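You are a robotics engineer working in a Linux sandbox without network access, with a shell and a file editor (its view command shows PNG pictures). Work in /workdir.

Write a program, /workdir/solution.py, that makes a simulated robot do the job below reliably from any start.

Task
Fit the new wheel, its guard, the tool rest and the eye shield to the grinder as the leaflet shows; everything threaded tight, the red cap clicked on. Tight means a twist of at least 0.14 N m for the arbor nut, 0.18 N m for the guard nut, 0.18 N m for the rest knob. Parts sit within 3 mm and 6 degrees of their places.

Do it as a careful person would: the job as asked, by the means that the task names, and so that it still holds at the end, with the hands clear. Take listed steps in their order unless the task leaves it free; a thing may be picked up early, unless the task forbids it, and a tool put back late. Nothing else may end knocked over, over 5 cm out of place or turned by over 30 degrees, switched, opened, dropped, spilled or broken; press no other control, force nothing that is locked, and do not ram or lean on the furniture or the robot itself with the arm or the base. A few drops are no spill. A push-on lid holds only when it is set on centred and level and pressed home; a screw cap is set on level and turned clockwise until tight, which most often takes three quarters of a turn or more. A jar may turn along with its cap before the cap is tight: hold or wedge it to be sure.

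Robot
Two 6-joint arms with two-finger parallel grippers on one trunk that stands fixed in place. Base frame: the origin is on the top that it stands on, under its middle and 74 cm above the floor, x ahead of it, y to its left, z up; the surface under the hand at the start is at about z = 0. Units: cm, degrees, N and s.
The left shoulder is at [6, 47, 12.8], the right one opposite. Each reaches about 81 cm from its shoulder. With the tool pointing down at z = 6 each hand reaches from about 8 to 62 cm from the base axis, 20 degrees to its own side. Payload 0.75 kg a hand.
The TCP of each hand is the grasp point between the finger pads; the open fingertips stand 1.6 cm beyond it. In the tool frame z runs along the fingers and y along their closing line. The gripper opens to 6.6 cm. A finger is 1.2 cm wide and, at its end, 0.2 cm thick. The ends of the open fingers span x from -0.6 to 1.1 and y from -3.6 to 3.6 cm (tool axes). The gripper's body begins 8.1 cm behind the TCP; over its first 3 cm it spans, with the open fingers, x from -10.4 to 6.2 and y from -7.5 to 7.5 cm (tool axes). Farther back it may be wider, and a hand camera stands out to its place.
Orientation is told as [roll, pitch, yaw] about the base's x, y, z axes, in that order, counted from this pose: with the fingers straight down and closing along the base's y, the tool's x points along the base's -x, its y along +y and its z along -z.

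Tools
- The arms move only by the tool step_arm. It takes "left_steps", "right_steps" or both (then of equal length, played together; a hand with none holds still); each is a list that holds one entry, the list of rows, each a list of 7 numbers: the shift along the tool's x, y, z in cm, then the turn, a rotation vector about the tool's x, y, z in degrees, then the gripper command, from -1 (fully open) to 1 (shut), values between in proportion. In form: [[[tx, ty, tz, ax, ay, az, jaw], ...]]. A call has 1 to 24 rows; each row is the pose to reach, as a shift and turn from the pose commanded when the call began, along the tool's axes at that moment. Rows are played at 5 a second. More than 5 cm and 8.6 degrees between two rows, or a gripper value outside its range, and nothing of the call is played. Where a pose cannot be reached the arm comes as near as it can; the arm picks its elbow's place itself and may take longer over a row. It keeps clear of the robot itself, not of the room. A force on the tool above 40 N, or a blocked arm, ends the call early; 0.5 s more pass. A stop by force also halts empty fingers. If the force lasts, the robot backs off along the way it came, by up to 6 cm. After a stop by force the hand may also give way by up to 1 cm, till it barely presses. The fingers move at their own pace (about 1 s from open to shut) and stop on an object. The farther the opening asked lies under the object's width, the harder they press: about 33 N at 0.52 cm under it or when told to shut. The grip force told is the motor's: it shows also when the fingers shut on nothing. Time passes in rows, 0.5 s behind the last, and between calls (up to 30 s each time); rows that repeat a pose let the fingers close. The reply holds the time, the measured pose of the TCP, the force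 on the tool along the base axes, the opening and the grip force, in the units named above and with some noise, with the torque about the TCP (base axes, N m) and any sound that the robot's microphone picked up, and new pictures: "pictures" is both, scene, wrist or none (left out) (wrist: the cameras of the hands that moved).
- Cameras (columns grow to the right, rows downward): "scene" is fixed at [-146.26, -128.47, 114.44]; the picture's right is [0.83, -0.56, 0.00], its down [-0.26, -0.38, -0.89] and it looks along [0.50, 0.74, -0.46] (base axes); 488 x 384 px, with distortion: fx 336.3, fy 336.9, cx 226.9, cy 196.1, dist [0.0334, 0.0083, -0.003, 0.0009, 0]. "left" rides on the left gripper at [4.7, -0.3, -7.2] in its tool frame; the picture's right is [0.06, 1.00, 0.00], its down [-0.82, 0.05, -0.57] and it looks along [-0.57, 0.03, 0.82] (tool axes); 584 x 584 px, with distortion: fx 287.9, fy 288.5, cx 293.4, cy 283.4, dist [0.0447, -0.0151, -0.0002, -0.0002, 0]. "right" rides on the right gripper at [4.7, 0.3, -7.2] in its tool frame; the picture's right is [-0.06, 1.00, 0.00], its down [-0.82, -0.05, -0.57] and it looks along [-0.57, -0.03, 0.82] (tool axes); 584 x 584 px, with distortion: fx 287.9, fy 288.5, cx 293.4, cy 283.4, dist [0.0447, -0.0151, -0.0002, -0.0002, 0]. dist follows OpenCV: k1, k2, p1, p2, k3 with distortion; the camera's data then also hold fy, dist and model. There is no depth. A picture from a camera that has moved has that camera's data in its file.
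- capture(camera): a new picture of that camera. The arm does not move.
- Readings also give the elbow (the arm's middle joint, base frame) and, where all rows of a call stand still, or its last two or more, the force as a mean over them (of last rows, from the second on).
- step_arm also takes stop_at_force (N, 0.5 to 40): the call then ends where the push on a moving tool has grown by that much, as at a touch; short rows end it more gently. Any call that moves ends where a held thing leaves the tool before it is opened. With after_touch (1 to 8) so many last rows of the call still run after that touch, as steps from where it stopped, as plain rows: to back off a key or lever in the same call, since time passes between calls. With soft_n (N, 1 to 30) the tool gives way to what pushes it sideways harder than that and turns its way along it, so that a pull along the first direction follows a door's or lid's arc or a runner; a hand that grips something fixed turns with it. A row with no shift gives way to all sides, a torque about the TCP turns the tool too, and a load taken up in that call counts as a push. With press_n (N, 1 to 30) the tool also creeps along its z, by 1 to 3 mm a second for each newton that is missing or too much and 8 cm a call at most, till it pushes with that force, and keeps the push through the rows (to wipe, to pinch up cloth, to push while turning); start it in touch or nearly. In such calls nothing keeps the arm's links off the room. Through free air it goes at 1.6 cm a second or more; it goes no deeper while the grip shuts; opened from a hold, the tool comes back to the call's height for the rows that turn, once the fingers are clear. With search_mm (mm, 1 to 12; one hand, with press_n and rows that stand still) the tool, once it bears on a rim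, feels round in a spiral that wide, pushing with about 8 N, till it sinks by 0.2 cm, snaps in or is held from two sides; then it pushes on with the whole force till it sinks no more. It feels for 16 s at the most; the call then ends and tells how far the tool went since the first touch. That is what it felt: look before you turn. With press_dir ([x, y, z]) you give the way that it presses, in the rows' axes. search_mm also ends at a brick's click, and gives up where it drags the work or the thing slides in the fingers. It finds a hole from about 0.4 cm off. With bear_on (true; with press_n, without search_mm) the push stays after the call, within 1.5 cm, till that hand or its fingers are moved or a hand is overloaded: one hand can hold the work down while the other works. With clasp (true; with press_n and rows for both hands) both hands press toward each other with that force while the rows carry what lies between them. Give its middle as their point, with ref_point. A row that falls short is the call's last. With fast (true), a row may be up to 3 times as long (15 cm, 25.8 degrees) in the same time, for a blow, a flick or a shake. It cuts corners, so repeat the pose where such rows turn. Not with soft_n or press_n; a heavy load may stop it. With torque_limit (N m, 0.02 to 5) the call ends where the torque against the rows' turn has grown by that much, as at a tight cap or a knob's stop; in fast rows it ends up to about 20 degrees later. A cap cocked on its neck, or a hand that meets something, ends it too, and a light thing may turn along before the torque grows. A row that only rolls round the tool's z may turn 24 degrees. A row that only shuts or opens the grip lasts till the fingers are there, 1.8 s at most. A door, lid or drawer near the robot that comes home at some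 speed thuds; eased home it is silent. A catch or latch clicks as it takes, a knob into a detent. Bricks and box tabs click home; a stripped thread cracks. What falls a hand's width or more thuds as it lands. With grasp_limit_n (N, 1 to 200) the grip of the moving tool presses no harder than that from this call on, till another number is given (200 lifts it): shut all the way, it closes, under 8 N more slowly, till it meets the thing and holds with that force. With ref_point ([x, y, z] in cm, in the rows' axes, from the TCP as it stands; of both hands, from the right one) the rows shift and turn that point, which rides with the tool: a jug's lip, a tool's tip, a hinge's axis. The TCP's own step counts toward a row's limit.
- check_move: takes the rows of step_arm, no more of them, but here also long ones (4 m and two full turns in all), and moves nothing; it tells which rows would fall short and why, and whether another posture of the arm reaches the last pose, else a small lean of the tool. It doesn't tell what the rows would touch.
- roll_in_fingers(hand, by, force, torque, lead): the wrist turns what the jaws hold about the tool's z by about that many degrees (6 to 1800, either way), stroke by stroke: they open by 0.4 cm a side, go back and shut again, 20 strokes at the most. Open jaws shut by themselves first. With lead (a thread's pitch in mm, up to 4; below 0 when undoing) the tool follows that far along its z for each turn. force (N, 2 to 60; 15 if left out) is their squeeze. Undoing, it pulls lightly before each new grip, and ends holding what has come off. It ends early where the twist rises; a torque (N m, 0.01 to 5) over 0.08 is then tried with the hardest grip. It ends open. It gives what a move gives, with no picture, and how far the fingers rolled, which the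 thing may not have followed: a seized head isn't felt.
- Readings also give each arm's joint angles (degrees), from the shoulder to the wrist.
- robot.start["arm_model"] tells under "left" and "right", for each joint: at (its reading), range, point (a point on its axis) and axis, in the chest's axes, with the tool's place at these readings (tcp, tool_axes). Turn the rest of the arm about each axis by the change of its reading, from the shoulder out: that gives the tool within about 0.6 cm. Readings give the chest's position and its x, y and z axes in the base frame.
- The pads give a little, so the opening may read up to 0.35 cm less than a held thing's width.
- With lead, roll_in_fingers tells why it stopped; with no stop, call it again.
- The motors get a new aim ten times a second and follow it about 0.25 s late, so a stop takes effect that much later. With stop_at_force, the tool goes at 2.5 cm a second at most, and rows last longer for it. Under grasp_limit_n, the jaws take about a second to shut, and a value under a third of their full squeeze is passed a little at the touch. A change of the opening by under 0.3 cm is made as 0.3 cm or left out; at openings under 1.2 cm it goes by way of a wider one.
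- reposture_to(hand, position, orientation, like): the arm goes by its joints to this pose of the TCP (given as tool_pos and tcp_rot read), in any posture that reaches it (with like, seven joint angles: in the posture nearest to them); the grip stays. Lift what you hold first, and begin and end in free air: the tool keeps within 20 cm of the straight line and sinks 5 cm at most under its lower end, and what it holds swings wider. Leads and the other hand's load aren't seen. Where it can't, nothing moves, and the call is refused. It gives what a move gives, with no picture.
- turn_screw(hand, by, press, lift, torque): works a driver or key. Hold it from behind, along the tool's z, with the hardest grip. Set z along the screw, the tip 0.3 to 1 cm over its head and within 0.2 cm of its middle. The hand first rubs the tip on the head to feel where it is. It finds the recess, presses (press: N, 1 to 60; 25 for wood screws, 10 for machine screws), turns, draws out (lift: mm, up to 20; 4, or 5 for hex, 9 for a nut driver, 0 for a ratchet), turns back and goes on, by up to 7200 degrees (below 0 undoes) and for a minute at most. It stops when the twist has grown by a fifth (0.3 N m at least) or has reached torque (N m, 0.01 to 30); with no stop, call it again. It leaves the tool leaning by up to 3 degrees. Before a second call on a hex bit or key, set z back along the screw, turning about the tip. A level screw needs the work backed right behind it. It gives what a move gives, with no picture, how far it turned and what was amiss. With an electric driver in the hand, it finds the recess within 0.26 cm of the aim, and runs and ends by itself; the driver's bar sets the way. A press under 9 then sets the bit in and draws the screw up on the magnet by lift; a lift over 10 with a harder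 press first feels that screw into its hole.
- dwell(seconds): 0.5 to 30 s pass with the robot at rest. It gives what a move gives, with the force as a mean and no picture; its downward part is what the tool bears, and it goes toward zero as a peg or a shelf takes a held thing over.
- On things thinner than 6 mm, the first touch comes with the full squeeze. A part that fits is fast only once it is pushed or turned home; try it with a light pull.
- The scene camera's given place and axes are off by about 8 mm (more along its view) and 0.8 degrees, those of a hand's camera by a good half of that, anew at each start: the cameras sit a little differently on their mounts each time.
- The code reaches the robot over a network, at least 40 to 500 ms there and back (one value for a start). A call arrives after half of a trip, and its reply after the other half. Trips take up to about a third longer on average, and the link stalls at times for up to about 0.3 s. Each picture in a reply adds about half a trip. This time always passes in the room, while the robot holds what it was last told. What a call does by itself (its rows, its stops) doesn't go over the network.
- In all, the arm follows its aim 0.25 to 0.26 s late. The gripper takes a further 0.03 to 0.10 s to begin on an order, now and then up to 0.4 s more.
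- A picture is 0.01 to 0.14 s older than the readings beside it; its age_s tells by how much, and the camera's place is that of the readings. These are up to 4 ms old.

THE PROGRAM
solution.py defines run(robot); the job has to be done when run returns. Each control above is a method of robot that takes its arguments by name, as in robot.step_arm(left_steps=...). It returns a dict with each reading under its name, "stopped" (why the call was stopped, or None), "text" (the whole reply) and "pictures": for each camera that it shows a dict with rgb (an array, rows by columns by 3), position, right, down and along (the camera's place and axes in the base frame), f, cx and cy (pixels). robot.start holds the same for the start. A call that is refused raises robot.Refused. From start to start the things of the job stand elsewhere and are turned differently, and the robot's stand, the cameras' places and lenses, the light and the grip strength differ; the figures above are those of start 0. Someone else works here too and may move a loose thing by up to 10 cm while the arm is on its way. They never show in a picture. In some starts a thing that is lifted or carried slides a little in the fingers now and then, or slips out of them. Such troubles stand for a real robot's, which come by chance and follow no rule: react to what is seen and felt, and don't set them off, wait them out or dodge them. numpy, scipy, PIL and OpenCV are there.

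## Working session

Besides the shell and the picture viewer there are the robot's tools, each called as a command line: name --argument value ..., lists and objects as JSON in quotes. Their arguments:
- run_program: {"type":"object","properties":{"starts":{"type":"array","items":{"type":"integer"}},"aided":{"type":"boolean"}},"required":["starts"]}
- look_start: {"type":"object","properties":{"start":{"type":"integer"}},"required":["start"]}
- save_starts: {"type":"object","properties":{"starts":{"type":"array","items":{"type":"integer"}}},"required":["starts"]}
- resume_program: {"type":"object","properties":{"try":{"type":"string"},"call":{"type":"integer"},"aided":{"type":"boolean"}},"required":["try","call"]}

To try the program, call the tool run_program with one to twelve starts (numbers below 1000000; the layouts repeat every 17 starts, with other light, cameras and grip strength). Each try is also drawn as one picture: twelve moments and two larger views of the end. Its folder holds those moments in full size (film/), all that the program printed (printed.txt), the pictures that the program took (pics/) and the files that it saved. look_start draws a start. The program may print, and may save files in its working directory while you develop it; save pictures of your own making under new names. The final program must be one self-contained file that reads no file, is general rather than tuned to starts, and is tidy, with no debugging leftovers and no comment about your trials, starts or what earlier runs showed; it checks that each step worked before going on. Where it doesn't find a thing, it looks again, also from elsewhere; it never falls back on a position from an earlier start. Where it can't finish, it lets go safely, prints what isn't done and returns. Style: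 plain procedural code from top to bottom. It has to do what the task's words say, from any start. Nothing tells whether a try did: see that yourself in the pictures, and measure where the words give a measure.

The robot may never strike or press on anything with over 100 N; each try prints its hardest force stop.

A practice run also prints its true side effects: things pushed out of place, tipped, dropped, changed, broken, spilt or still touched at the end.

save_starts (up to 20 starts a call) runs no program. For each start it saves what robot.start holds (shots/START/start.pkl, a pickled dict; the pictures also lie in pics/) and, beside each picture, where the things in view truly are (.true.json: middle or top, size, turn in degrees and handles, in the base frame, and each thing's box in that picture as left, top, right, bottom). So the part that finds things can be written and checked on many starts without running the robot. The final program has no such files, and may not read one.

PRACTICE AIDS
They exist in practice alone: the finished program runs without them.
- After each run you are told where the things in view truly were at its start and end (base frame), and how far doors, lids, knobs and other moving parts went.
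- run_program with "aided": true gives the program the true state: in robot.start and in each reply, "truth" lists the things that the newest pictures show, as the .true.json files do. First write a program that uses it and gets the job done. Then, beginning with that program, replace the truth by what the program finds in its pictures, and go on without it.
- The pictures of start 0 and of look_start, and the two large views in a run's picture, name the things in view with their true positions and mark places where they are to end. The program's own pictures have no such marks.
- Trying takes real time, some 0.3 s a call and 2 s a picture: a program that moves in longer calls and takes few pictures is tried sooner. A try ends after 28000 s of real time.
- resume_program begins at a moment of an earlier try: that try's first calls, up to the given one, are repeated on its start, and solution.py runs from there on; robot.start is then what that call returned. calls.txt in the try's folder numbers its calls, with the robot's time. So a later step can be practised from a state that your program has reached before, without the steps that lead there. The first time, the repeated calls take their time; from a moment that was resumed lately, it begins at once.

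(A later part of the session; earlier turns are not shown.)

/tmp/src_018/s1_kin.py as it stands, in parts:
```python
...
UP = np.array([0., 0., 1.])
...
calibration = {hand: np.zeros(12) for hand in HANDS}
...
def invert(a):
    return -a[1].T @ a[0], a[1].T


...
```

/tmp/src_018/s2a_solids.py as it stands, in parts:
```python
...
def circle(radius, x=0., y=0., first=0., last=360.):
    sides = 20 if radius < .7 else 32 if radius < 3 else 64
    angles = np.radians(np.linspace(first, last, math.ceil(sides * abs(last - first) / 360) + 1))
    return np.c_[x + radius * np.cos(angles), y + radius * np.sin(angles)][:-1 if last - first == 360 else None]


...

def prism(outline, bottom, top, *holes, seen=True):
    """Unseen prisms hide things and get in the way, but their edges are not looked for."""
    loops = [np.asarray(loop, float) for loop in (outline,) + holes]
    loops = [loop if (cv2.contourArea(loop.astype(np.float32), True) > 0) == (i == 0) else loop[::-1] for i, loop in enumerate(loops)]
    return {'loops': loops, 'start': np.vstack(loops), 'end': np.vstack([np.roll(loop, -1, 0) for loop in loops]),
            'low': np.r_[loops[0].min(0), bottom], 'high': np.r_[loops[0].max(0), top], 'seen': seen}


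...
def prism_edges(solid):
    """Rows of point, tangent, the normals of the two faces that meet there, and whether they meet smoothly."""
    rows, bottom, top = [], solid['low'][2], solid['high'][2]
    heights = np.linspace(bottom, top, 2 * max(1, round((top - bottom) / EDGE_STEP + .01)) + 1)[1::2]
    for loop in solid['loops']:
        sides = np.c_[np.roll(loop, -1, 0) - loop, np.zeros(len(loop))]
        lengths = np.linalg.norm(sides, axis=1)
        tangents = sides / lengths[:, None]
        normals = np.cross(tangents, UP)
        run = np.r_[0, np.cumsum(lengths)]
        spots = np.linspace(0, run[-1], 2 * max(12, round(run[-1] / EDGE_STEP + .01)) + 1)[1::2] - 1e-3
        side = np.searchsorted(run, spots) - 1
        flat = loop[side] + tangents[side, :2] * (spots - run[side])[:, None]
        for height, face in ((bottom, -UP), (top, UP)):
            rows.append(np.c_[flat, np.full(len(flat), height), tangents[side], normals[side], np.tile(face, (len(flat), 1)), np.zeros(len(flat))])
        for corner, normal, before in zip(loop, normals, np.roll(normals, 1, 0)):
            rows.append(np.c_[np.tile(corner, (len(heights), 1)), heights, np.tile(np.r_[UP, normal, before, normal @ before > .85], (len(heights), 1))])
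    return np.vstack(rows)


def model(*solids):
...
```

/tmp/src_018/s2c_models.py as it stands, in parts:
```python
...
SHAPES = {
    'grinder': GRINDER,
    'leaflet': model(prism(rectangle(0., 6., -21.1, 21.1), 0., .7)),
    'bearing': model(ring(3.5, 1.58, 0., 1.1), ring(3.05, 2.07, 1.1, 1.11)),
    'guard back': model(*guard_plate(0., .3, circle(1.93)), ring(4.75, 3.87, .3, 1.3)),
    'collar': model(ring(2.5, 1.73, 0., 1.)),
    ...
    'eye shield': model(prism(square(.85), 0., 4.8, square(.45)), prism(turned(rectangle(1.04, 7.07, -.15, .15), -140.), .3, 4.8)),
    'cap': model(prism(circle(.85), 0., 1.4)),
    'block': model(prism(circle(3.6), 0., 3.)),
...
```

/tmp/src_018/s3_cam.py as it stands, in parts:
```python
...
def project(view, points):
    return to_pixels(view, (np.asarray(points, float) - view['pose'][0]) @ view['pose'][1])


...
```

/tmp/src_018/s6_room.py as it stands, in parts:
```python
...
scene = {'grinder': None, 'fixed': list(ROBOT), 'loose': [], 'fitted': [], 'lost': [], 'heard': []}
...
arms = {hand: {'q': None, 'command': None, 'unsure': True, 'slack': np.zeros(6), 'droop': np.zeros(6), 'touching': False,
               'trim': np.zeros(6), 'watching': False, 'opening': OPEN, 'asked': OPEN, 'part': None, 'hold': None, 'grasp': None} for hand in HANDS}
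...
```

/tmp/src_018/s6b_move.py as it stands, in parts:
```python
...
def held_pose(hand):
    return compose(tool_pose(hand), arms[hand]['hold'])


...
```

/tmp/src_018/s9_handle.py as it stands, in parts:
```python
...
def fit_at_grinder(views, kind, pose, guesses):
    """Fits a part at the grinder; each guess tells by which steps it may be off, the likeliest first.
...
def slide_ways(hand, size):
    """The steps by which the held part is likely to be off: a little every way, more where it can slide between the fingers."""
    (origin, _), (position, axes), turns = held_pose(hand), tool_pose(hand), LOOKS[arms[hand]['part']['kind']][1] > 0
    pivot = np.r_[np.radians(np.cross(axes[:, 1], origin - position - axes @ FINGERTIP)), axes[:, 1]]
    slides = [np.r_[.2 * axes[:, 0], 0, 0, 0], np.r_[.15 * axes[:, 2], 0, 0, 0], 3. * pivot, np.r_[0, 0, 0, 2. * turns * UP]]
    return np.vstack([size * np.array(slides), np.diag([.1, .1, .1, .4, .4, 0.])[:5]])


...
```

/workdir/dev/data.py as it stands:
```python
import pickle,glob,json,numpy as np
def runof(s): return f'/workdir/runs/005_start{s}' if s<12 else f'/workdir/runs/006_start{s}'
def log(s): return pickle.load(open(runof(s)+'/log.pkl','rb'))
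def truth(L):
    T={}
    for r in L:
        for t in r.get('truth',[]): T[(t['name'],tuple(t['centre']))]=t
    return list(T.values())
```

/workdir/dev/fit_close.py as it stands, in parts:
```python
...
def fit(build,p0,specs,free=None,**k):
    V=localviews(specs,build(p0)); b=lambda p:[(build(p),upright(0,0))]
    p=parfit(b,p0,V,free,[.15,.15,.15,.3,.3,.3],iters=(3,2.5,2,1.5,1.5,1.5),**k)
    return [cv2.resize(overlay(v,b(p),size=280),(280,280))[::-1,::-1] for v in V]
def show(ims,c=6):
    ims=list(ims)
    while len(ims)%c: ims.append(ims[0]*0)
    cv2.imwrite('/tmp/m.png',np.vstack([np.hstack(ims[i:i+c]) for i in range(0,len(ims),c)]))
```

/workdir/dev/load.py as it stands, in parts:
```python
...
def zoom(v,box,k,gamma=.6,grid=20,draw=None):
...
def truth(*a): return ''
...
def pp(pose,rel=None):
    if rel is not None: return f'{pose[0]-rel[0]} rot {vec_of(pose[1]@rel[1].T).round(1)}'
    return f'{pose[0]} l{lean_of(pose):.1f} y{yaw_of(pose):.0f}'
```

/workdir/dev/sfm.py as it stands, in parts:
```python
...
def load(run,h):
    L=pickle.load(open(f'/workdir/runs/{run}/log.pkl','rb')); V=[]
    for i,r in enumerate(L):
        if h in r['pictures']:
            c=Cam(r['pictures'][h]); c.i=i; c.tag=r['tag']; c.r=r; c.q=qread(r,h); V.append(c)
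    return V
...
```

```bash
cd /workdir && cat src/t1_job.py; cat dev/load.py; cat dev/o.sh dev/z.py dev/v.py dev/m.py
```

```text
def start_thread(robot, hand, step, seat, radius):
    """Sets the held nut on the tip of its thread. Returns whether it bears on it, centred and level."""
    arm, tip = arms[hand], step[3][0]
    sink(robot, hand, seat, tip + .45, .3, 0.)
    reply = arm['part'] and sink(robot, hand, seat, tip - .35, .05, .8 * radius, still=1, pictures='wrist')
    if not arm['part'] or measure_held(robot, hand, reply)[0] < SEEN:
        return False
    return norm((held_pose(hand)[0] - seat[0])[:2]) < .2 and height_of(hand) < tip + .08 and lean_of(held_pose(hand)) < 4.


def nut_tool(hand, seat, level, angle, aside=0.):
    """The tool's pose round a nut that stands at a level on its pin: turned by an angle, and set a little aside."""
    position, axes = about(seat[0], compose(at_height(seat, level), arms[hand]['grasp']['pose']), angle)
    return position + aside * np.cross(axes[:, 1], UP), axes


def screw_down(robot, hand, step, seat):
    """Turns the nut down its thread, stroke by stroke. Returns whether it got to its seat, and whether it is tight.

    The last strokes are short and each takes another grip. The twist that ends a stroke is raised step by
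    step, so that the nut is known to bear more than is asked even where the fingers slip on it.
    """
    arm, kind, centre = arms[hand], step[0], seat[0]
    (pitch, twist), opening = THREADS[kind], arm['grasp']['width'] + 2 * THREAD_GAP
    park(robot, other(hand))
    first, last = swing(hand, centre, nut_tool(hand, seat, centre[2], 0.), opening, things())
    say('swing', first, last)  # DBG
    level, angle, felt, finishing, home = step[3][0] - .15, 0., 0., 0, False
    tool = tool_for(hand, at_height(seat, level - .15))
    for stroke in range(90):
        turn, limit = max(last - angle, -75. if home else -360.), max(twist + .01, felt + .06)
        path = arc(hand, centre, tool, turn, min(-pitch * turn / 360, level - centre[2]))
        if LADDER and kind != 'knob': limit = felt + .05; path = [q for a, b in zip(path[:1] + path, path) for q in np.linspace(a, b, 4 if home else 2)[1:]]  # DBG
        reply = play(robot, with_jaws(hand, 0., commands_for(hand, path, True)), torque_limit=limit)
        if not arm['part']:
            return False, False
        halted = 'torque' in (reply['stopped'] or '')
        middle = (first + last) / 2
        reached = middle + wrap(heading(tool_pose(hand)[1][:, 1]) - heading(nut_tool(hand, seat, level, middle)[1][:, 1]))
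        level = max(centre[2], level - pitch * (angle - reached) / 360)
        say(' turned', stroke, round(level - centre[2], 2), round(angle), round(reached), round(limit, 2), 'HALT' * halted, forces(hand), truth(kind, centre))  # DBG
        angle = first - max(0., first - last - 75.) * (.38 * finishing % 1.)
        tool = nut_tool(hand, seat, level, angle, (0., -.22, .22)[finishing % 3])
        looks = stroke % 4 == 0 or halted and not felt
        back = arc(hand, centre, about(centre, tool, reached - angle), angle - reached, 0.)
        reply = play(robot, with_jaws(hand, opening, commands_for(hand, back)), **({'still': 1, 'pictures': 'wrist'} if looks else {}))
        if looks:
            pose, agreement = inspect(robot, hand, kind, at_height(seat, level), reply)
            say(' nut', round(agreement, 2), pp(pose, seat))  # DBG
            level = np.clip(pose[0][2], centre[2], step[3][0]) if agreement > SEEN else level
            tool = nut_tool(hand, seat, level, angle, (0., -.22, .22)[finishing % 3])
        felt = limit if halted and level < centre[2] + .28 else felt
        home = felt > 0 or level < centre[2] + .05
        finishing += home
        if felt > twist + .12 or finishing >= (14 if felt > twist else 36):
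            if LADDER and kind != 'knob' and felt < .36 and finishing < 36: continue  # DBG
            break
        if norm(tool_pose(hand)[0] - tool[0]) > .2:
            say('  mend', tool_pose(hand)[0] - tool[0])  # DBG
            glide(robot, hand, [tool], .2)
    return home, felt > twist


def press_home(robot, hand, step, seat, radius):
    """Pushes the held cap onto the post till it clicks. Returns whether it has."""
    scene['heard'].clear()
    sink(robot, hand, seat, step[3][0] + .45, .3, 0.)
    for depth, share in ((.45, 1.), (.9, .5), (1.3, 0.), (1.7, 0.), (2., 0.)):
        if arms[hand]['part'] and not scene['heard']:
            sink(robot, hand, seat, step[3][0] - depth, .06, share * radius)
            say('  cap', truth('cap'))  # DBG
    return bool(scene['heard'])


# ----------------------------------------------------------------------------- the job

def is_seated(kind, pose, seat):
    off = pose_error(pose, seat)
    return norm(off[:2]) < .3 and off[2] > -.3 and highest_hole(kind, pose) < seat[0][2] + .25 and norm(off[3:5]) < 4.5


def fit_held(robot, hand, step, seat):
    """Sets the held part on its pin, lets go and looks at it. Returns whether it sits in its place."""
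    arm, kind, part = arms[hand], step[0], arms[hand]['part']
    set_on = start_thread if kind in THREADS else press_home if kind == 'cap' else lower
    for attempt in range(6):
        if not arm['part'] or not aim(robot, hand, step, seat):
            return False
        down = set_on(robot, hand, step, seat, .11 + .025 * attempt)
        say('down', down)  # DBG
        if arm['part'] and not down:
            continue
        if down and kind in THREADS:
            seated, tight = screw_down(robot, hand, step, seat)
            let_go(robot, hand, THREAD_GAP)
            scene['fitted'] += [{'kind': kind, 'pose': seat, 'fast': tight}] * int(seated)
            return seated
        if not arm['part']:
            scene['lost'].pop()
        reply = let_go(robot, hand, still=2, pictures='wrist')
        pose, agreement = inspect(robot, hand, kind, at_height(seat, step[3][0]) if kind in THREADS else seat, reply)
        say('seen', round(agreement, 2), pp(pose, seat), truth(kind, seat[0]))  # DBG
        if is_seated(kind, pose, seat) if agreement > SEEN and not (down and kind == 'cap') else down:
            scene['fitted'].append({'kind': kind, 'pose': seat, 'fast': down or kind != 'cap'})
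            return True
        if agreement < SEEN or norm((pose[0] - seat[0])[:2]) > .6:
            scene['lost'].append((kind, seat[0]))
            return False
        glide(robot, hand, [backed(compose(pose, arm['grasp']['pose']), 2.2)], .7)
        grip(robot, hand, part, arm['grasp'], pose)
    return False


def do_step(robot, step):
    """Fetches a part and fits it, finding it again if it has moved or slipped. Returns whether it is fitted."""
    kind = step[0]
    failed_picks.clear()
    for _ in range(9):
        while scene['lost']:
            search_near(robot, *scene['lost'].pop())
        if all(part['kind'] != kind for part in scene['loose']) and not search_bench(robot, kind):
            return False
        move = plan_move(step)
        if move['cost'] == math.inf:
            say('no plan')  # DBG
            return False
        hand = move['hand']
        say('=====', kind, round(move['cost'], 2), hand, move['grasp']['tilt'], pp(move['stand']), move.get('staged', ''), round(time.time() - T0), round(time.process_time()))  # DBG
        park(robot, other(hand))
        if not pick_up(robot, move):
            continue
        say('picked', forces(hand), pp(arms[hand]['hold'], invert(move['grasp']['pose'])))  # DBG
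        seat = seat_of(step)[0], move['to'][1]
        if move.get('staged'):
            put_down(robot, hand, move['to'], invert(arms[hand]['hold']))
        elif bring(robot, hand, step, seat) and fit_held(robot, hand, step, seat):
            return True
        elif not arms[hand]['part'] and not scene['lost']:
            return False
        if arms[hand]['part'] and not set_aside(robot, hand) and arms[hand]['part']:
            return False
    return False


def look_over(robot):
    """Calibrates the arms and finds the grinder and its parts, in up to three rounds. Returns whether that worked."""
    for _ in range(3):
        views = survey(robot)
        if calibrate(views) and learn_scene(views):
            return True
    return False


def clear_hands(robot):
    for hand in HANDS:
        if arms[hand]['part']:
            set_aside(robot, hand)
    for hand in HANDS:
        park(robot, hand)


def run(robot):
    robot = Spy(robot)  # DBG
    note(robot.start)
    for hand in HANDS:
        settle_command(robot, hand)
    done = 0
    if look_over(robot):
        clear_hands(robot)
        started(robot)  # DBG
        while done < len(STEPS) and do_step(robot, STEPS[done]):
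            finished(done)  # DBG
            done += 1
        clear_hands(robot)
    undone = [part['kind'] + ' may be loose' for part in scene['fitted'] if not part['fast']] + [step[0] for step in STEPS[done:]]
    savecalls(); dump('end'); say('END', done, undone, round(time.time() - T0))  # DBG
    print('Not done: ' + ', '.join(undone) + '.' if undone else 'All parts are fitted.')
import sys,glob,pickle,time
sys.path.insert(0,'/workdir/dev')
for _f in sorted(glob.glob('/workdir/src/[st]*.py')): exec(compile(open(_f).read(),_f,'exec'))
np.set_printoptions(precision=2,suppress=True,linewidth=200)
from data import log as loadlog, runof
from mont import mont
TRUTH=pickle.load(open('/workdir/dev/truth.pkl','rb'))
def views_of(L,tags=None):
    V=[]; last=None
    for i,r in enumerate(L):
        if 'left_joint angles' in r: last=r
        for h in HANDS:
            if h in r['pictures'] and (tags is None or r['tag'] in tags):
                v=make_view(h,read_joints(last,h),float(last[h+'_gripper_width']),r['pictures'][h]); v['tag']=r['tag']; v['i']=i; V.append(v)
    return V
def bgr(v): return v['rgb'][...,::-1].copy()
def usecal(s): calibration.update(pickle.load(open(f'/workdir/dev/cal{s}.pkl','rb')))
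def zoom(v,box,k,gamma=.6,grid=20,draw=None):
    im=bgr(v) if isinstance(v,dict) else v
    x0,y0,x1,y1=[int(b) for b in box]
    im=cv2.warpAffine(im,np.float32([[k,0,-x0*k+(k-1)/2],[0,k,-y0*k+(k-1)/2]]),(int((x1-x0)*k),int((y1-y0)*k)),flags=cv2.INTER_CUBIC)
    im=(255*(im/255.)**gamma).astype(np.uint8)
    f=lambda p:(np.asarray(p,float)-[x0,y0])*k+(k-1)/2
    if grid:
        for x in range(-(-x0//grid)*grid,x1,grid):
            for y in range(-(-y0//grid)*grid,y1,grid): cv2.circle(im,tuple(int(round(c)) for c in f((x,y))),1,(0,255,0),-1)
            cv2.putText(im,str(x),(int(f((x,0))[0])-12,10),0,.35,(0,255,0),1)
        for y in range(-(-y0//grid)*grid,y1,grid): cv2.putText(im,str(y),(0,int(f((0,y))[1])+4),0,.35,(0,255,0),1)
    for pts,col in draw or []:
        for p in f(np.reshape(pts,(-1,2))):
            if 0<=p[0]<im.shape[1]-1 and 0<=p[1]<im.shape[0]-1: cv2.circle(im,(int(p[0]*16),int(p[1]*16)),10,col,-1,cv2.LINE_AA,4)
    return im
def tri(obs):
    A=np.zeros((3,3)); b=np.zeros(3)
    for v,uv in obs:
        d=v['pose'][1]@local_rays(v,[uv])[0]; d/=norm(d); P=np.eye(3)-np.outer(d,d); A+=P; b+=P@v['pose'][0]
    X=np.linalg.solve(A,b); return X,np.array([norm(project(v,X)-uv) for v,uv in obs]).round(1)
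def overlay(v,things,box=None,k=2,others=(),gamma=.7,grid=0,spacing=3,size=None):
    p,t=visible_edges(v,things,others,spacing); px=project(v,p)
    if box is None:
        if not len(px): px=np.array([[292.,292]])
        c=(px.min(0)+px.max(0))/2; r=(px.max(0)-px.min(0)).max()/2*1.15+6; box=(c[0]-r,c[1]-r,c[0]+r,c[1]+r)
    if size: k=size/(int(box[2])-int(box[0]))
    im=zoom(v,box,k,gamma,grid,[(px,(0,255,0))])
    return im
def parfit(build,p0,views,free=None,viewspread=None,iters=(3,2,1.5,1.5,1.5),sd=.15,others=()):
    """build(p)->things; fits dict p (keys in free) with optional per-view camera corrections"""
    p=dict(p0); keys=list(free or p)
    def allpts(p): 
        T=build(p); return np.vstack([o+m['edges'][:,:3]@R.T for m,(o,R) in T]),T
    from scipy.spatial import cKDTree
    for reach in iters:
        P,T=allpts(p); D=[]
        for k in keys:
            for e in (1e-5,-1e-5,1e-7):
                Q,_=allpts({**p,k:p[k]+e})
                if Q.shape==P.shape: D.append((Q-P)/e); break
            else: D.append(np.zeros_like(P)); print('topology',k)
        D=np.stack(D,-1); tree=cKDTree(P); n=len(keys); N=n+6*len(views); rows=[]
        for i,v in enumerate(views):
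            pts,tg=visible_edges(v,T,others,2.5)
            if not len(pts): continue
            px,nr=edge_normals(v,pts,tg); S=np.einsum('ni,nik->nk',nr,pixel_slopes(v,pts,v['pose'][0])); J=np.zeros((len(pts),N))
            J[:,:n]=np.einsum('ni,nik->nk',S[:,:3],D[tree.query(pts)[1]]); J[:,n+6*i:n+6*i+6]=-S
            rows.append((J,*edge_peaks(v,px,nr,reach+1)))
        J,O,W=[np.vstack(c) for c in zip(*rows)]
        pri=np.r_[[sd*(20 if k.startswith(('yaw','a_')) else 1) for k in keys],np.tile(viewspread if viewspread is not None else [1e-4]*6,len(views))]
        so=np.r_[np.zeros(n),np.concatenate([pose_error(v['pose'],v.setdefault('pose0',v['pose'])) for v in views])]; x=np.zeros(N)
        for blur in np.maximum(np.array([.6,.6,.45,.45,.35,.35])*reach,.6):
            m=O-(J@x)[:,None]; sh=W*np.exp(-.5*(m/blur)**2); ag=sh.max(1).mean(); sh/=sh.sum(1,keepdims=True)+.25
            A=J.T@(J*sh.sum(1)[:,None])/(2*blur)**2+np.diag(1/pri**2); x+=np.linalg.solve(A,J.T@(sh*m).sum(1)/(2*blur)**2-(so+x)/pri**2)
        for i,k in enumerate(keys): p[k]+=x[i]
        for i,v in enumerate(views): v['pose']=moved(v['pose'],x[n+6*i:n+6*i+6])
    s=np.sqrt(np.diag(np.linalg.inv(A)))
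    print('agree',round(ag,3),' '.join(f'{k}={p[k]:.2f}'+(f'(?{s[i]:.2f})' if s[i]>.04 and not k.startswith(('yaw','a_')) else '') for i,k in enumerate(keys)))
    return p
NAME={'guard back':'guard back','shaft collar':'collar','wheel flange':'flange','wheel bush':'bush','new grinding wheel':'wheel','guard sleeve':'sleeve','guard hood':'hood','tool rest':'tool rest','spark guard':'spark guard','eye shield':'eye shield','arbor nut':'arbor nut','guard nut':'guard nut','peg board':'peg board','post cap':'cap','rest knob':'knob','motor bearing':'bearing','wheel block':'block'}
def true_parts(T):
    out=[]
    for t in T:
        n=NAME.get(t['name'])
        if n:
            m=SHAPES[n]; R=rot_z(t['yaw']+90); c=(m['low']+m['high'])/2
            out.append((n,(np.array([*(np.array(t['centre'])-R@c)[:2],t['foot_top_z'][0]]),R)))
    return out
import os
ALIGN=pickle.load(open('/workdir/dev/align.pkl','rb')) if os.path.exists('/workdir/dev/align.pkl') else {}
GP=pickle.load(open('/workdir/dev/gp.pkl','rb')); LP=pickle.load(open('/workdir/dev/lp.pkl','rb'))
def aligned(s): return [(n,compose(ALIGN[s],p)) for n,p in true_parts(TRUTH[s])]
import json
def restore(f):
    d=pickle.load(open(f,'rb')); calibration.update(d['cal']); table_tone.update(d['tone']); arms.update(d['arms']); scene.update(d['scene']); scene['fixed']=ROBOT+[(globals()[n],p) for n,p in d['scene']['fixed']]
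def picview(run,name,reply):
    j=json.load(open(f'/workdir/runs/{run}/pics/{name}.json')); j['rgb']=cv2.imread(f'/workdir/runs/{run}/pics/{name}.png')[...,::-1].copy(); h=name.split('_')[1]
    return make_view(h,read_joints(reply,h),float(reply[h+'_gripper_width']),j)
def say(*a): print(*a)
def keepviews(*a,**k): pass
def shots(*a,**k): pass
def truth(*a): return ''
def forces(*a): return ''
LADDER=False; CALLS=[]
def pp(pose,rel=None):
    if rel is not None: return f'{pose[0]-rel[0]} rot {vec_of(pose[1]@rel[1].T).round(1)}'
    return f'{pose[0]} l{lean_of(pose):.1f} y{yaw_of(pose):.0f}'
#!/bin/sh
# compact view of a run's out.txt
grep -v '   fits' /workdir/runs/$1/out.txt | sed -e "s/'//g" -e 's/  */ /g' -e 's/\[ /[/g' -e 's/ \]/]/g' -e 's/\([[ -]\)0\./\1./g' -e '/ sink /s/ T \[[^]]*\].*//' -e '/ near /s/ T \[[^]]*\].*//' -e '/ aim /s/ T \[[^]]*\].*//' -e '/ sink /s/ rot \[[^]]*\]//' -e 's/ g [0-9.]*//' -e 's/, / /g' | cut -c1-${2:-220}
exec(open('/workdir/dev/load.py').read())
# z.py size run/file.pkl ... : zoomed overlays of the fitted part in both views
S=int(sys.argv[1]); rows=[]
for f in sys.argv[2:]:
    d=pickle.load(open('/workdir/runs/'+f+'.pkl','rb')); scene['fitted']=d['fitted']; scene['grinder']=d['grinder']; T=[(SHAPES[d['kind']],d['pose'])]
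    for v in d['views']:
        px=project(v,d['pose'][0]+SHAPES[d['kind']]['edges'][:,:3]@d['pose'][1].T); c=(px.min(0)+px.max(0))/2; r=int((px.max(0)-px.min(0)).max()*.6+22); c=c.astype(int)
        im=zoom(v,(c[0]-r,c[1]-r,c[0]+r,c[1]+r),S/(2*r),.65,0,[(project(v,visible_edges(v,assembly(),T)[0]),(0,255,0)),(project(v,visible_edges(v,T,assembly())[0]),(0,0,255))])
        im=cv2.resize(im,(S,S))[::-1,::-1].copy(); cv2.putText(im,f.split('/')[-1],(4,14),0,.5,(255,255,255),1); rows.append(im)
c=max(2,1700//S//2*2)
while len(rows)%c and len(rows)>c: rows.append(rows[0]*0)
cv2.imwrite('/tmp/m.png',np.vstack([np.hstack(rows[i:i+c]) for i in range(0,len(rows),c)]))
exec(open('/workdir/dev/load.py').read())
# v.py size half x y z run/file ... : all views of the files cropped round a point
S=int(sys.argv[1]); half=float(sys.argv[2]); rows=[]
for a in sys.argv[3:]:
    f,at=a.split('@'); P=np.array(eval(at),float); d=pickle.load(open('/workdir/runs/'+f+'.pkl','rb'))
    for v in d['views']:
        c=project(v,P[None])[0]
        if not (0<c[0]<584 and 0<c[1]<584): continue
        r=int(half*288/norm(P-v['pose'][0])); c=c.astype(int)
        im=cv2.resize(zoom(v,(c[0]-r,c[1]-r,c[0]+r,c[1]+r),S/(2*r),.6,0),(S,S))[::-1,::-1].copy(); cv2.putText(im,f[4:],(4,14),0,.5,(255,255,255),1); rows.append(im)
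c=1500//S; rows=rows[:c*3]
while len(rows)%c and len(rows)>c: rows.append(rows[0]*0)
cv2.imwrite('/tmp/m.png',np.vstack([np.hstack(rows[i:i+c]) for i in range(0,len(rows),c)]))
import sys,cv2,numpy as np
# m.py cols size crop files...
c=int(sys.argv[1]); S=int(sys.argv[2]); F=sys.argv[3:]
ims=[cv2.resize(cv2.imread(f),(S,S),interpolation=cv2.INTER_AREA) for f in F]
for im,f in zip(ims,F): cv2.putText(im,f.split('/')[-1],(4,14),0,.45,(255,255,255),1)
while len(ims)%c: ims.append(ims[0]*0)
cv2.imwrite('/tmp/m.png',np.vstack([np.hstack(ims[i:i+c]) for i in range(0,len(ims),c)]))
```

```bash
cd /workdir && cat dev/fit_close.py | head -60; for s in 2 5 6 9 10 3; do echo $s $(ls runs/018_start$s | grep -E '^(aim|pick|seen)' | sort -t m -k2 | awk '{n=$0; gsub(/[a-z.]/,"",n); print n, $0}' | sort -n | tail -8 | cut -d' ' -f2); done
```

```text
exec(open('/workdir/dev/load.py').read())
def localviews(specs,shape):
    V=[]
    for f in specs:
        f,i=f.split(':'); d=pickle.load(open('/workdir/runs/'+f+'.pkl','rb')); v=dict(d['views'][int(i)])
        pose=home_in(sights_of([v],[(shape,d['pose'])]),d['pose'],np.diag([.2,.2,.3,1,1,0])[:5])
        v['pose']=compose(invert(pose),v['pose']); v['tool']=compose(invert(pose),v['tool']); V.append(v)
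    return V
def fit(build,p0,specs,free=None,**k):
    V=localviews(specs,build(p0)); b=lambda p:[(build(p),upright(0,0))]
    p=parfit(b,p0,V,free,[.15,.15,.15,.3,.3,.3],iters=(3,2.5,2,1.5,1.5,1.5),**k)
    return [cv2.resize(overlay(v,b(p),size=280),(280,280))[::-1,::-1] for v in V]
def show(ims,c=6):
    ims=list(ims)
    while len(ims)%c: ims.append(ims[0]*0)
    cv2.imwrite('/tmp/m.png',np.vstack([np.hstack(ims[i:i+c]) for i in range(0,len(ims),c)]))
2 aim624.pkl aim627.pkl aim629.pkl seen636.pkl pick638.pkl pick639.pkl aim648.pkl seen655.pkl
5 aim759.pkl aim762.pkl aim764.pkl seen769.pkl pick771.pkl pick772.pkl aim781.pkl seen788.pkl
6 aim648.pkl aim651.pkl aim653.pkl seen658.pkl pick660.pkl pick661.pkl aim669.pkl seen675.pkl
9 aim647.pkl seen652.pkl pick654.pkl pick655.pkl pick660.pkl pick661.pkl aim669.pkl seen674.pkl
10 pick651.pkl aim659.pkl aim661.pkl aim669.pkl aim677.pkl aim685.pkl aim687.pkl seen694.pkl
3 aim1186.pkl aim1188.pkl aim1196.pkl pick1203.pkl pick1210.pkl pick1211.pkl aim1219.pkl aim1227.pkl
```

```bash
cd /workdir && cat > /tmp/capv.py <<'E'
exec(open('/workdir/dev/load.py').read())
rows=[]
for f in ['2/pick638','2/pick639','2/aim648','2/seen655','5/pick772','5/aim781','5/seen788','6/pick661','6/aim669','6/seen675','9/pick661','9/aim669']:
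    d=pickle.load(open('/workdir/runs/018_start'+f+'.pkl','rb'))
    for v in d['views']:
        px=project(v,d['pose'][0]+SHAPES[d['kind']]['edges'][:,:3]@d['pose'][1].T); c=(px.min(0)+px.max(0))/2; r=int((px.max(0)-px.min(0)).max()*.6+10); c=c.astype(int)
        im=cv2.resize(zoom(v,(c[0]-r,c[1]-r,c[0]+r,c[1]+r),250/(2*r),.6,0),(250,250))[::-1,::-1].copy(); cv2.putText(im,f,(4,14),0,.5,(255,255,255),1); rows.append(im)
while len(rows)%6: rows.append(rows[0]*0)
cv2.imwrite('/tmp/m.png',np.vstack([np.hstack(rows[i:i+6]) for i in range(0,len(rows),6)]))
E
python /tmp/capv.py; python - <<'E'
import pickle
T=pickle.load(open('/workdir/dev/truth.pkl','rb'))
for t in T[0]:
    if t['name'] in('post cap','wheel block','new grinding wheel','guard nut','rest knob','arbor nut','wheel flange','wheel bush','shaft collar','motor bearing'): print(t)
E
```

```text
{'name': 'shaft collar', 'centre': [40.6, 32.4, 0.5], 'size': [2.5, 2.5, 1.0], 'yaw': -14.0, 'tilt': 0, 'foot_top_z': [0.0, 1.0]}
{'name': 'wheel flange', 'centre': [62.2, 29.7, 0.4], 'size': [4.4, 4.4, 0.8], 'yaw': -133.0, 'tilt': 0, 'foot_top_z': [0.0, 0.8]}
{'name': 'wheel flange', 'centre': [26.5, -2.1, 0.4], 'size': [4.4, 4.4, 0.8], 'yaw': -116.0, 'tilt': 0, 'foot_top_z': [0.0, 0.8]}
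{'name': 'wheel bush', 'centre': [29.3, -15.0, 0.8], 'size': [2.5, 2.5, 1.6], 'yaw': 111.0, 'tilt': 0, 'foot_top_z': [0.0, 1.6]}
{'name': 'new grinding wheel', 'centre': [25.9, 23.5, 3.8], 'size': [12.5, 12.5, 1.6], 'yaw': -127.0, 'tilt': 0, 'foot_top_z': [3.0, 4.6]}
{'name': 'arbor nut', 'centre': [49.9, 1.3, 0.6], 'size': [3.0, 3.0, 1.2], 'yaw': -168.0, 'tilt': 0, 'foot_top_z': [0.0, 1.2]}
{'name': 'guard nut', 'centre': [27.8, -22.1, 0.8], 'size': [2.6, 2.6, 1.6], 'yaw': 156.0, 'tilt': 0, 'foot_top_z': [0.0, 1.6]}
{'name': 'guard nut', 'centre': [26.2, 5.5, 0.8], 'size': [2.6, 2.6, 1.6], 'yaw': -110.0, 'tilt': 0, 'foot_top_z': [0.0, 1.6]}
{'name': 'guard nut', 'centre': [24.9, -28.2, 0.8], 'size': [2.6, 2.6, 1.6], 'yaw': 100.0, 'tilt': 0, 'foot_top_z': [0.0, 1.6]}
{'name': 'post cap', 'centre': [32.7, -19.6, 0.7], 'size': [1.7, 1.7, 1.4], 'yaw': -155.0, 'tilt': 0, 'foot_top_z': [0.0, 1.4]}
{'name': 'rest knob', 'centre': [14.9, -2.9, 1.3], 'size': [3.0, 3.0, 2.5], 'yaw': -59.0, 'tilt': 0, 'foot_top_z': [0.0, 2.5]}
{'name': 'motor bearing', 'centre': [11.0, 31.2, 0.6], 'size': [3.5, 3.5, 1.1], 'yaw': -14.0, 'tilt': 0, 'foot_top_z': [0.0, 1.1]}
{'name': 'wheel block', 'centre': [25.9, 23.5, 1.5], 'size': [7.2, 7.2, 3.0], 'yaw': -127.0, 'tilt': 0, 'foot_top_z': [0.0, 3.0]}
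```

View /tmp/m.png

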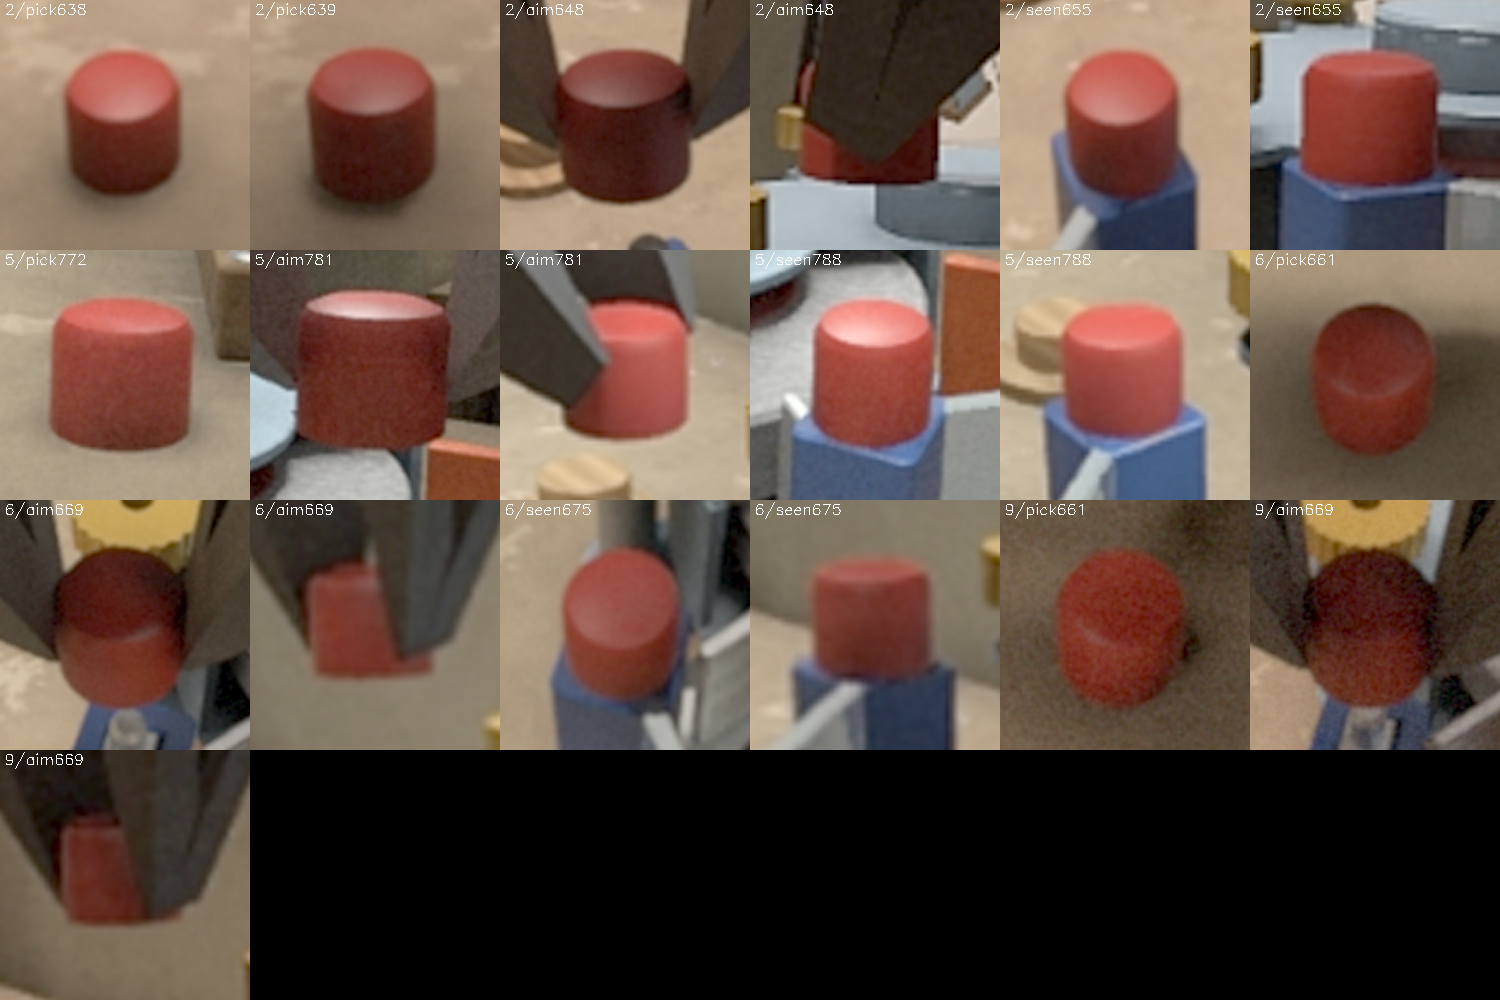

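```bash
cd /workdir && python - <<'E'
import re
p='src/s2a_solids.py'; s=open(p).read()
s=s.replace('''def prism(outline, bottom, top, *holes, seen=True):
    """Unseen prisms hide things and get in the way, but their edges are not looked for."""''','''def prism(outline, bottom, top, *holes, seen=True, rounded=False):
    """Unseen prisms hide things and get in the way, but their edges are not looked for; rounded ones show no upper edge."""''')
s=s.replace("'seen': seen}","'seen': seen, 'rounded': rounded}")
s=s.replace("for height, face in ((bottom, -UP), (top, UP)):","for height, face in ((bottom, -UP), (top, UP))[:1 if solid['rounded'] else 2]:")
open(p,'w').write(s)
E
cat > /tmp/capf.py <<'E'
exec(open('/workdir/dev/fit_close.py').read())
def b(p): return model(prism(circle(p['r']),0.,p['h1'],rounded=True),prism(circle(p['t']),p['h']-.01,p['h']))
S=['018_start'+f for f in ['2/pick639:0','2/aim648:0','2/seen655:0','2/seen655:1','5/pick772:0','5/aim781:0','5/seen788:0','5/seen788:1','6/pick661:0','6/seen675:0','6/seen675:1','2/pick638:0']]
show(fit(b,dict(r=.85,h1=1.27,t=.75,h=1.4),S,['t','h']))
E
python /tmp/capf.py
```

```text
agree 0.829 t=0.77 h=1.35
```

View /tmp/m.png

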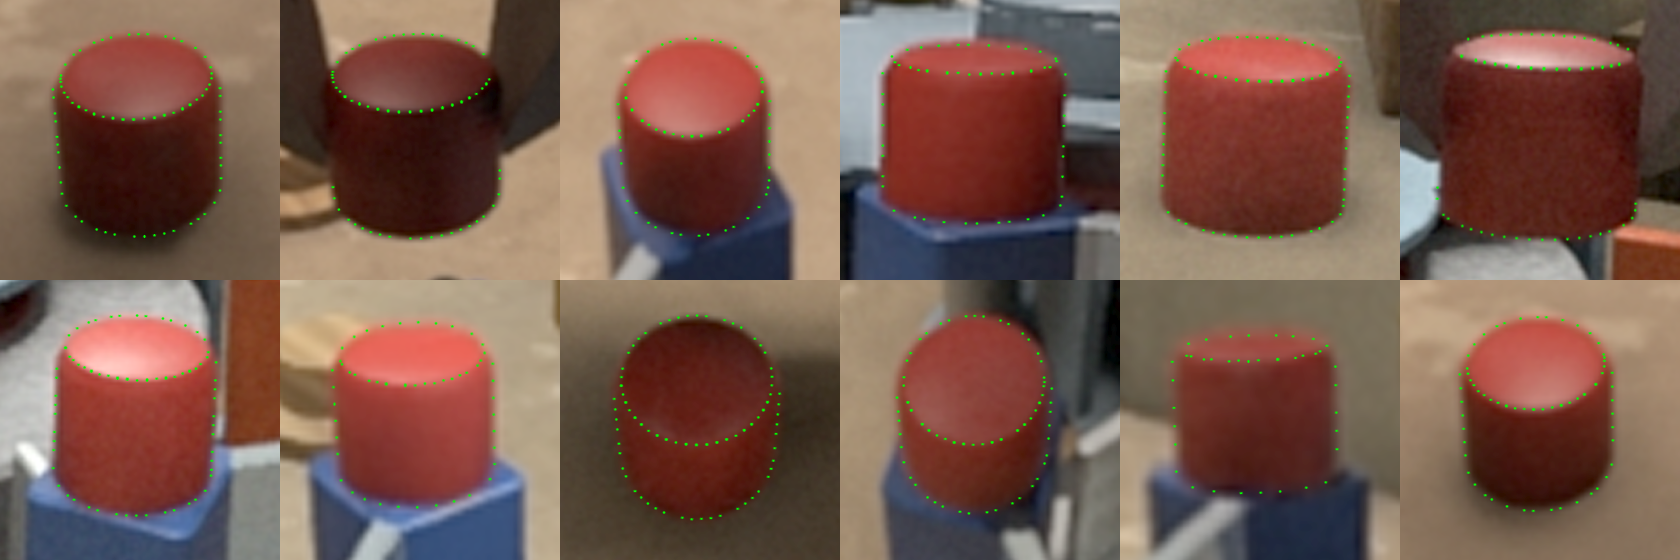

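```bash
cd /workdir && sed -i "s/    'cap': model(prism(circle(.85), 0., 1.4)),/    'cap': model(prism(circle(.85), 0., 1.27, rounded=True), prism(circle(.77), 1.35, 1.36)),/" src/s2c_models.py && cat > /tmp/capt.py <<'E'
exec(open('/workdir/dev/load.py').read())
for f in ['10/aim659','10/aim661','10/aim669','10/aim677','10/aim685','10/aim687','2/aim648','5/aim781','6/aim669','9/aim669','3/aim1219','3/aim1227']:
    d=pickle.load(open('/workdir/runs/018_start'+f+'.pkl','rb')); scene['fitted']=d['fitted']; scene['grinder']=d['grinder']; arms.update(d['arms']); calibration.update(d['cal'])
    h=d['views'][0]['hand']; a=arms[h]; a['hold']=invert(a['grasp']['pose'])
    pose,ag=fit_at_grinder(d['views'],'cap',held_pose(h),[slide_ways(h,s) for s in (.15,1,2,4)])
    print(f,round(ag,2),'from nominal',pp(pose,held_pose(h)),'old',pp(d['pose'],held_pose(h)))
E
python /tmp/capt.py
```

```text
   fits [0.77, 0.78, 0.77, 0.77]
10/aim659 0.77 from nominal [-0.11  0.05  0.03] rot [-0.1  0.6  0. ] old [ 0.16  0.03 -0.52] rot [ 1.2  5.9 -0.2]
   fits [0.71, 0.72, 0.71, 0.71]
10/aim661 0.71 from nominal [-0.09  0.05 -0.  ] rot [0.  0.3 0. ] old [ 0.21  0.01 -0.51] rot [ 1.2  5.5 -0.2]
   fits [0.74, 0.75, 0.75, 0.75]
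10/aim669 0.74 from nominal [-0.1   0.05  0.03] rot [-0.   0.1  0. ] old [ 0.15  0.03 -0.42] rot [ 1.1  5.2 -0.2]
   fits [0.7, 0.7, 0.71, 0.7]
10/aim677 0.7 from nominal [-0.1   0.06  0.02] rot [-0.  0.  0.] old [ 0.2   0.02 -0.49] rot [ 1.2  4.9 -0.2]
   fits [0.68, 0.68, 0.68, 0.68]
10/aim685 0.68 from nominal [-0.1   0.06  0.03] rot [-0.1  0.1 -0. ] old [ 0.05  0.05 -0.22] rot [-0.2 -0.6 -0.2]
   fits [0.76, 0.76, 0.76, 0.76]
10/aim687 0.76 from nominal [-0.04  0.04 -0.07] rot [0.1 0.7 0. ] old [ 0.06  0.04 -0.3 ] rot [-0.2 -0.8 -0.2]
   fits [0.79, 0.8, 0.81, 0.8]
2/aim648 0.79 from nominal [-0.05 -0.16  0.02] rot [0.2 0.  0. ] old [-0.05 -0.15  0.06] rot [ 1.6 -0.2 -0.1]
   fits [0.84, 0.85, 0.84, 0.85]
5/aim781 0.84 from nominal [ 0.    0.02 -0.02] rot [-0.5 -0.2  0. ] old [-0.    0.04 -0.04] rot [-0.3 -0.1  0.2]
   fits [0.84, 0.84, 0.84, 0.84]
6/aim669 0.84 from nominal [ 0.09  0.04 -0.06] rot [-0.2  0.3 -0. ] old [ 0.08  0.03 -0.06] rot [-0.5  2.2  0. ]
   fits [0.74, 0.75, 0.74, 0.74]
9/aim669 0.74 from nominal [ 0.03 -0.02  0.2 ] rot [-0.  -0.1 -0. ] old [0.04 0.01 0.21] rot [-0.3 -0.   0.2]
   fits [0.66, 0.66, 0.67, 0.67]
3/aim1219 0.66 from nominal [-0.03  0.06  0.18] rot [-0.1  0.  -0. ] old [-0.04  0.07  0.22] rot [1.1 1.2 0.4]
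   fits [0.37, 0.43, 0.48, 0.58]
3/aim1227 0.58 from nominal [-0.19  0.32  0.63] rot [19.6 11.2  0.1] old [-0.18  0.32  0.65] rot [18.8 11.2  0.6]
```

```bash
cd /workdir && for f in runs/01[3-8]_start*/out.txt; do awk -v f=$(basename $(dirname $f)) '/=====/{last=$0; nl++} /LOST/{split(last,a," "); print f, a[3],a[4], "|", $0; w=3} w>0 && /search|close/{print "      ", $0; w--}' $f; done | sed -e "s/'//g" -e 's/  */ /g' -e 's/\[ /[/g' | cut -c1-190 | head -90; for f in runs/018_start*/out.txt; do echo -n "$(grep -c picked $f)/$(grep -c LOST $f) "; done
```

```text
015_start1 1 guard | 55 LOST right [55.45 -8.68 4.56]
 59 search guard back [55.45 -8.68] 3 [([48.9 -2.02 -0. ] lean [-0. -0.] yaw -146.5, 0.67)]
015_start1 5 wheel | 191 LOST right [24.53 5.37 4.09]
 197 search wheel [24.53 5.37] 3 [([24.94 1.49 -0. ] lean [-0. -0.] yaw 0.0, 0.82)]
016_start3 guard nut | 380 LOST right [48.04 -1.92 18.15] l0.7 y32
018_start0 wheel 3.58 | 122 LOST left [24.02 23.4 5.62] l0.2 y-0
 127 search wheel [24.02 23.4 5.62] 3 []
 145 search wheel [23.53 21.06 3. ] 3 []
 148 search wheel [55. 0.] 2 []
018_start1 guard back | 42 LOST right [55.26 -8.98 4.56] l0.2 y-144
 48 search guard back [55.26 -8.98 4.56] 3 [([56.09 -8.64 -0. ] l0.0 y-143, 0.69)]
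 49 close 0.66 0.59 [56.09 -8.71 -0. ] l0.0 y-143 true [54.5, -9.5] z0.0 y128 t0
 50 close 0.61 0.58 [56.07 -8.76 0. ] l0.0 y-143 true [54.5, -9.5] z0.0 y128 t0
018_start1 arbor nut | 204 LOST right [40.16 -22.2 20.06] l0.6 y54
 211 search arbor nut [40.16 -22.2 20.06] 3 []
 228 search arbor nut [40.02 59.64 -0. ] 3 []
 231 search arbor nut [43.44 59.49 0. ] 3 []
018_start11 wheel 3.97 | 130 LOST left [32.18 31.56 5.92] l0.2 y-0
 134 search wheel [32.18 31.56 5.92] 3 []
 152 search wheel [30.45 31.7 3. ] 3 []
 155 search wheel [66.71 -18.57 -0. ] 2 []
018_start2 guard back | 44 LOST left [35.7 24.91 5. ] l0.2 y-0
 48 search guard back [35.7 24.91 5. ] 3 [([35.67 24.36 -0. ] l0.0 y-1, 0.79)]
 49 close 0.71 0.65 [35.66 24.4 -0. ] l0.0 y-1 true [38.0, 24.2] z0.0 y-91 t0
 50 close 0.6 0.64 [35.63 24.41 -0. ] l0.0 y-1 true [38.0, 24.2] z0.0 y-91 t0
018_start3 guard back | 47 LOST left [40.66 20.37 5.1 ] l0.4 y-35
 51 search guard back [40.66 20.37 5.1 ] 3 [([39.79 19.83 -0. ] l0.0 y-33, 0.77)]
 52 close 0.53 0.65 [39.91 19.87 -0. ] l0.0 y-33 true [41.6, 18.8] z0.0 y-122 t0
 53 close 0.49 0.65 [39.94 19.87 -0. ] l0.0 y-33 true [41.6, 18.8] z0.0 y-122 t0
018_start3 hood 0.91 | 311 LOST right [41.1 -24.97 5.02] l0.6 y2
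 316 search hood [41.1 -24.97 5.02] 3 [([39.15 -23.97 -0. ] l0.0 y-3, 0.69)]
 317 close 0.36 0.72 [39.17 -23.99 -0. ] l0.0 y-2 true [41.4, -24.2] z0.0 y-93 t0
 318 close 0.35 0.72 [39.11 -24. -0. ] l0.0 y-2 true [41.4, -24.2] z0.0 y-93 t0
018_start3 guard nut | 343 LOST right [50.17 -35.08 3.27] l0.1 y-72
 347 search guard nut [50.17 -35.08 3.27] 3 [([49.47 -36.28 -0. ] l0.0 y0, 0.56)]
 348 close 0.79 0.25 [31.46 -32.35 -0. ] l0.0 y120 true [31.8, -32.3] z0.0 y-54 t0
 349 close 0.81 0.27 [31.51 -32.38 -0. ] l0.0 y120 true [31.8, -32.3] z0.0 y-54 t0
018_start3 guard nut | 532 LOST right [48.49 -36.36 5.29] l0.3 y0
 536 search guard nut [48.49 -36.36 5.29] 3 []
 554 search guard nut [50.28 -37.69 0. ] 3 []
 559 search guard nut [55. 0.] 3 []
018_start3 guard nut | 609 LOST right [36.17 -9.57 17.18] l6.7 y18
 613 search guard nut [36.17 -9.57 17.18] 3 []
 631 search guard nut [51.44 -30.59 -0. ] 3 []
 636 search guard nut [55. 0.] 3 []
018_start5 flange 0.33 | 150 LOST left [34.48 18.66 3.66] l0.0 y-156
 154 search flange [34.48 18.66 3.66] 3 [([33.82 18.38 0. ] l0.0 y-0, 0.81)]
 155 close 0.71 0.58 [33.8 18.41 0. ] l0.0 y-156 true [33.7, 18.0] z0.0 y-2 t0
 156 close 0.63 0.56 [33.78 18.41 0. ] l0.0 y-156 true [33.7, 18.0] z0.0 y-2 t0
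018_start5 guard nut | 540 LOST left [40.68 14.85 4.05] l0.1 y-108
 544 search guard nut [40.68 14.85 4.05] 3 [([40.66 14. 0. ] l0.0 y-0, 0.69)]
 545 close 0.79 0.73 [40.64 14.06 0. ] l0.0 y-144 true [40.5, 13.6] z0.0 y-44 t0
 546 close 0.76 0.66 [40.6 14.04 0. ] l0.0 y-144 true [40.5, 13.6] z0.0 y-44 t0
018_start5 eye shield | 745 LOST left [24.14 43.2 4.64] l0.2 y35
 749 search eye shield [24.14 43.2 4.64] 3 [([22.87 42.97 -0. ] l0.0 y31, 0.8)]
 750 close 0.74 0.24 [22.89 42.98 -0. ] l0.0 y31 true [21.9, 39.8] z0.0 y-60 t0
 751 close 0.63 0.22 [22.88 42.99 0. ] l0.0 y30 true [21.9, 39.8] z0.0 y-60 t0
018_start7 guard nut | 437 LOST left [29.51 12.09 17.23] l2.5 y-33
 442 search guard nut [29.51 12.09 17.23] 3 []
 444 close 0.83 0.56 [39.01 -32.93 -0. ] l0.0 y108 true [39.2, -33.7] z0.0 y-118 t0
 445 close 0.79 0.46 [38.98 -33.01 -0. ] l0.0 y108 true [39.2, -33.7] z0.0 y-118 t0
018_start7 guard nut | 449 LOST right [39.64 -34.46 2.73] l0.4 y108
 454 search guard nut [39.64 -34.46 2.73] 3 [([39.14 -33.37 -0. ] l0.0 y0, 0.68)]
 455 close 0.83 0.6 [39.17 -33.46 -0. ] l0.0 y108 true [39.4, -34.2] z0.0 y-118 t0
 456 close 0.8 0.45 [39.15 -33.5 -0. ] l0.0 y108 true [39.4, -34.2] z0.0 y-118 t0
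018_start7 guard nut | 603 LOST left [15.45 6.96 25.94] l0.6 y144
 608 search guard nut [15.45 6.96 25.94] 3 [([10.29 5.97 -0. ] l0.0 y-0, 0.6)]
 610 close 0.43 0.78 [9.93 5.84 -0. ] l0.0 y-12 true [10.6, 5.7] z0.0 y98 t180
 611 close 0.42 0.85 [9.86 5.83 -0. ] l0.0 y-12 true [10.6, 5.7] z0.0 y98 t180
018_start8 flange 0.84 | 90 LOST right [40.43 -2.82 25.86] l0.6 y47
 96 search flange [40.43 -2.82 25.86] 3 []
 98 close 0.7 0.65 [36.97 15.47 -0. ] l0.0 y0 true [36.3, 15.8] z0.0 y-177 t0
 99 close 0.63 0.59 [36.97 15.48 -0. ] l0.0 y0 true [36.3, 15.8] z0.0 y-177 t0
5/1 9/2 21/0 5/1 21/1 28/5 3/0 21/3 21/0 21/3 7/1 21/0 
```

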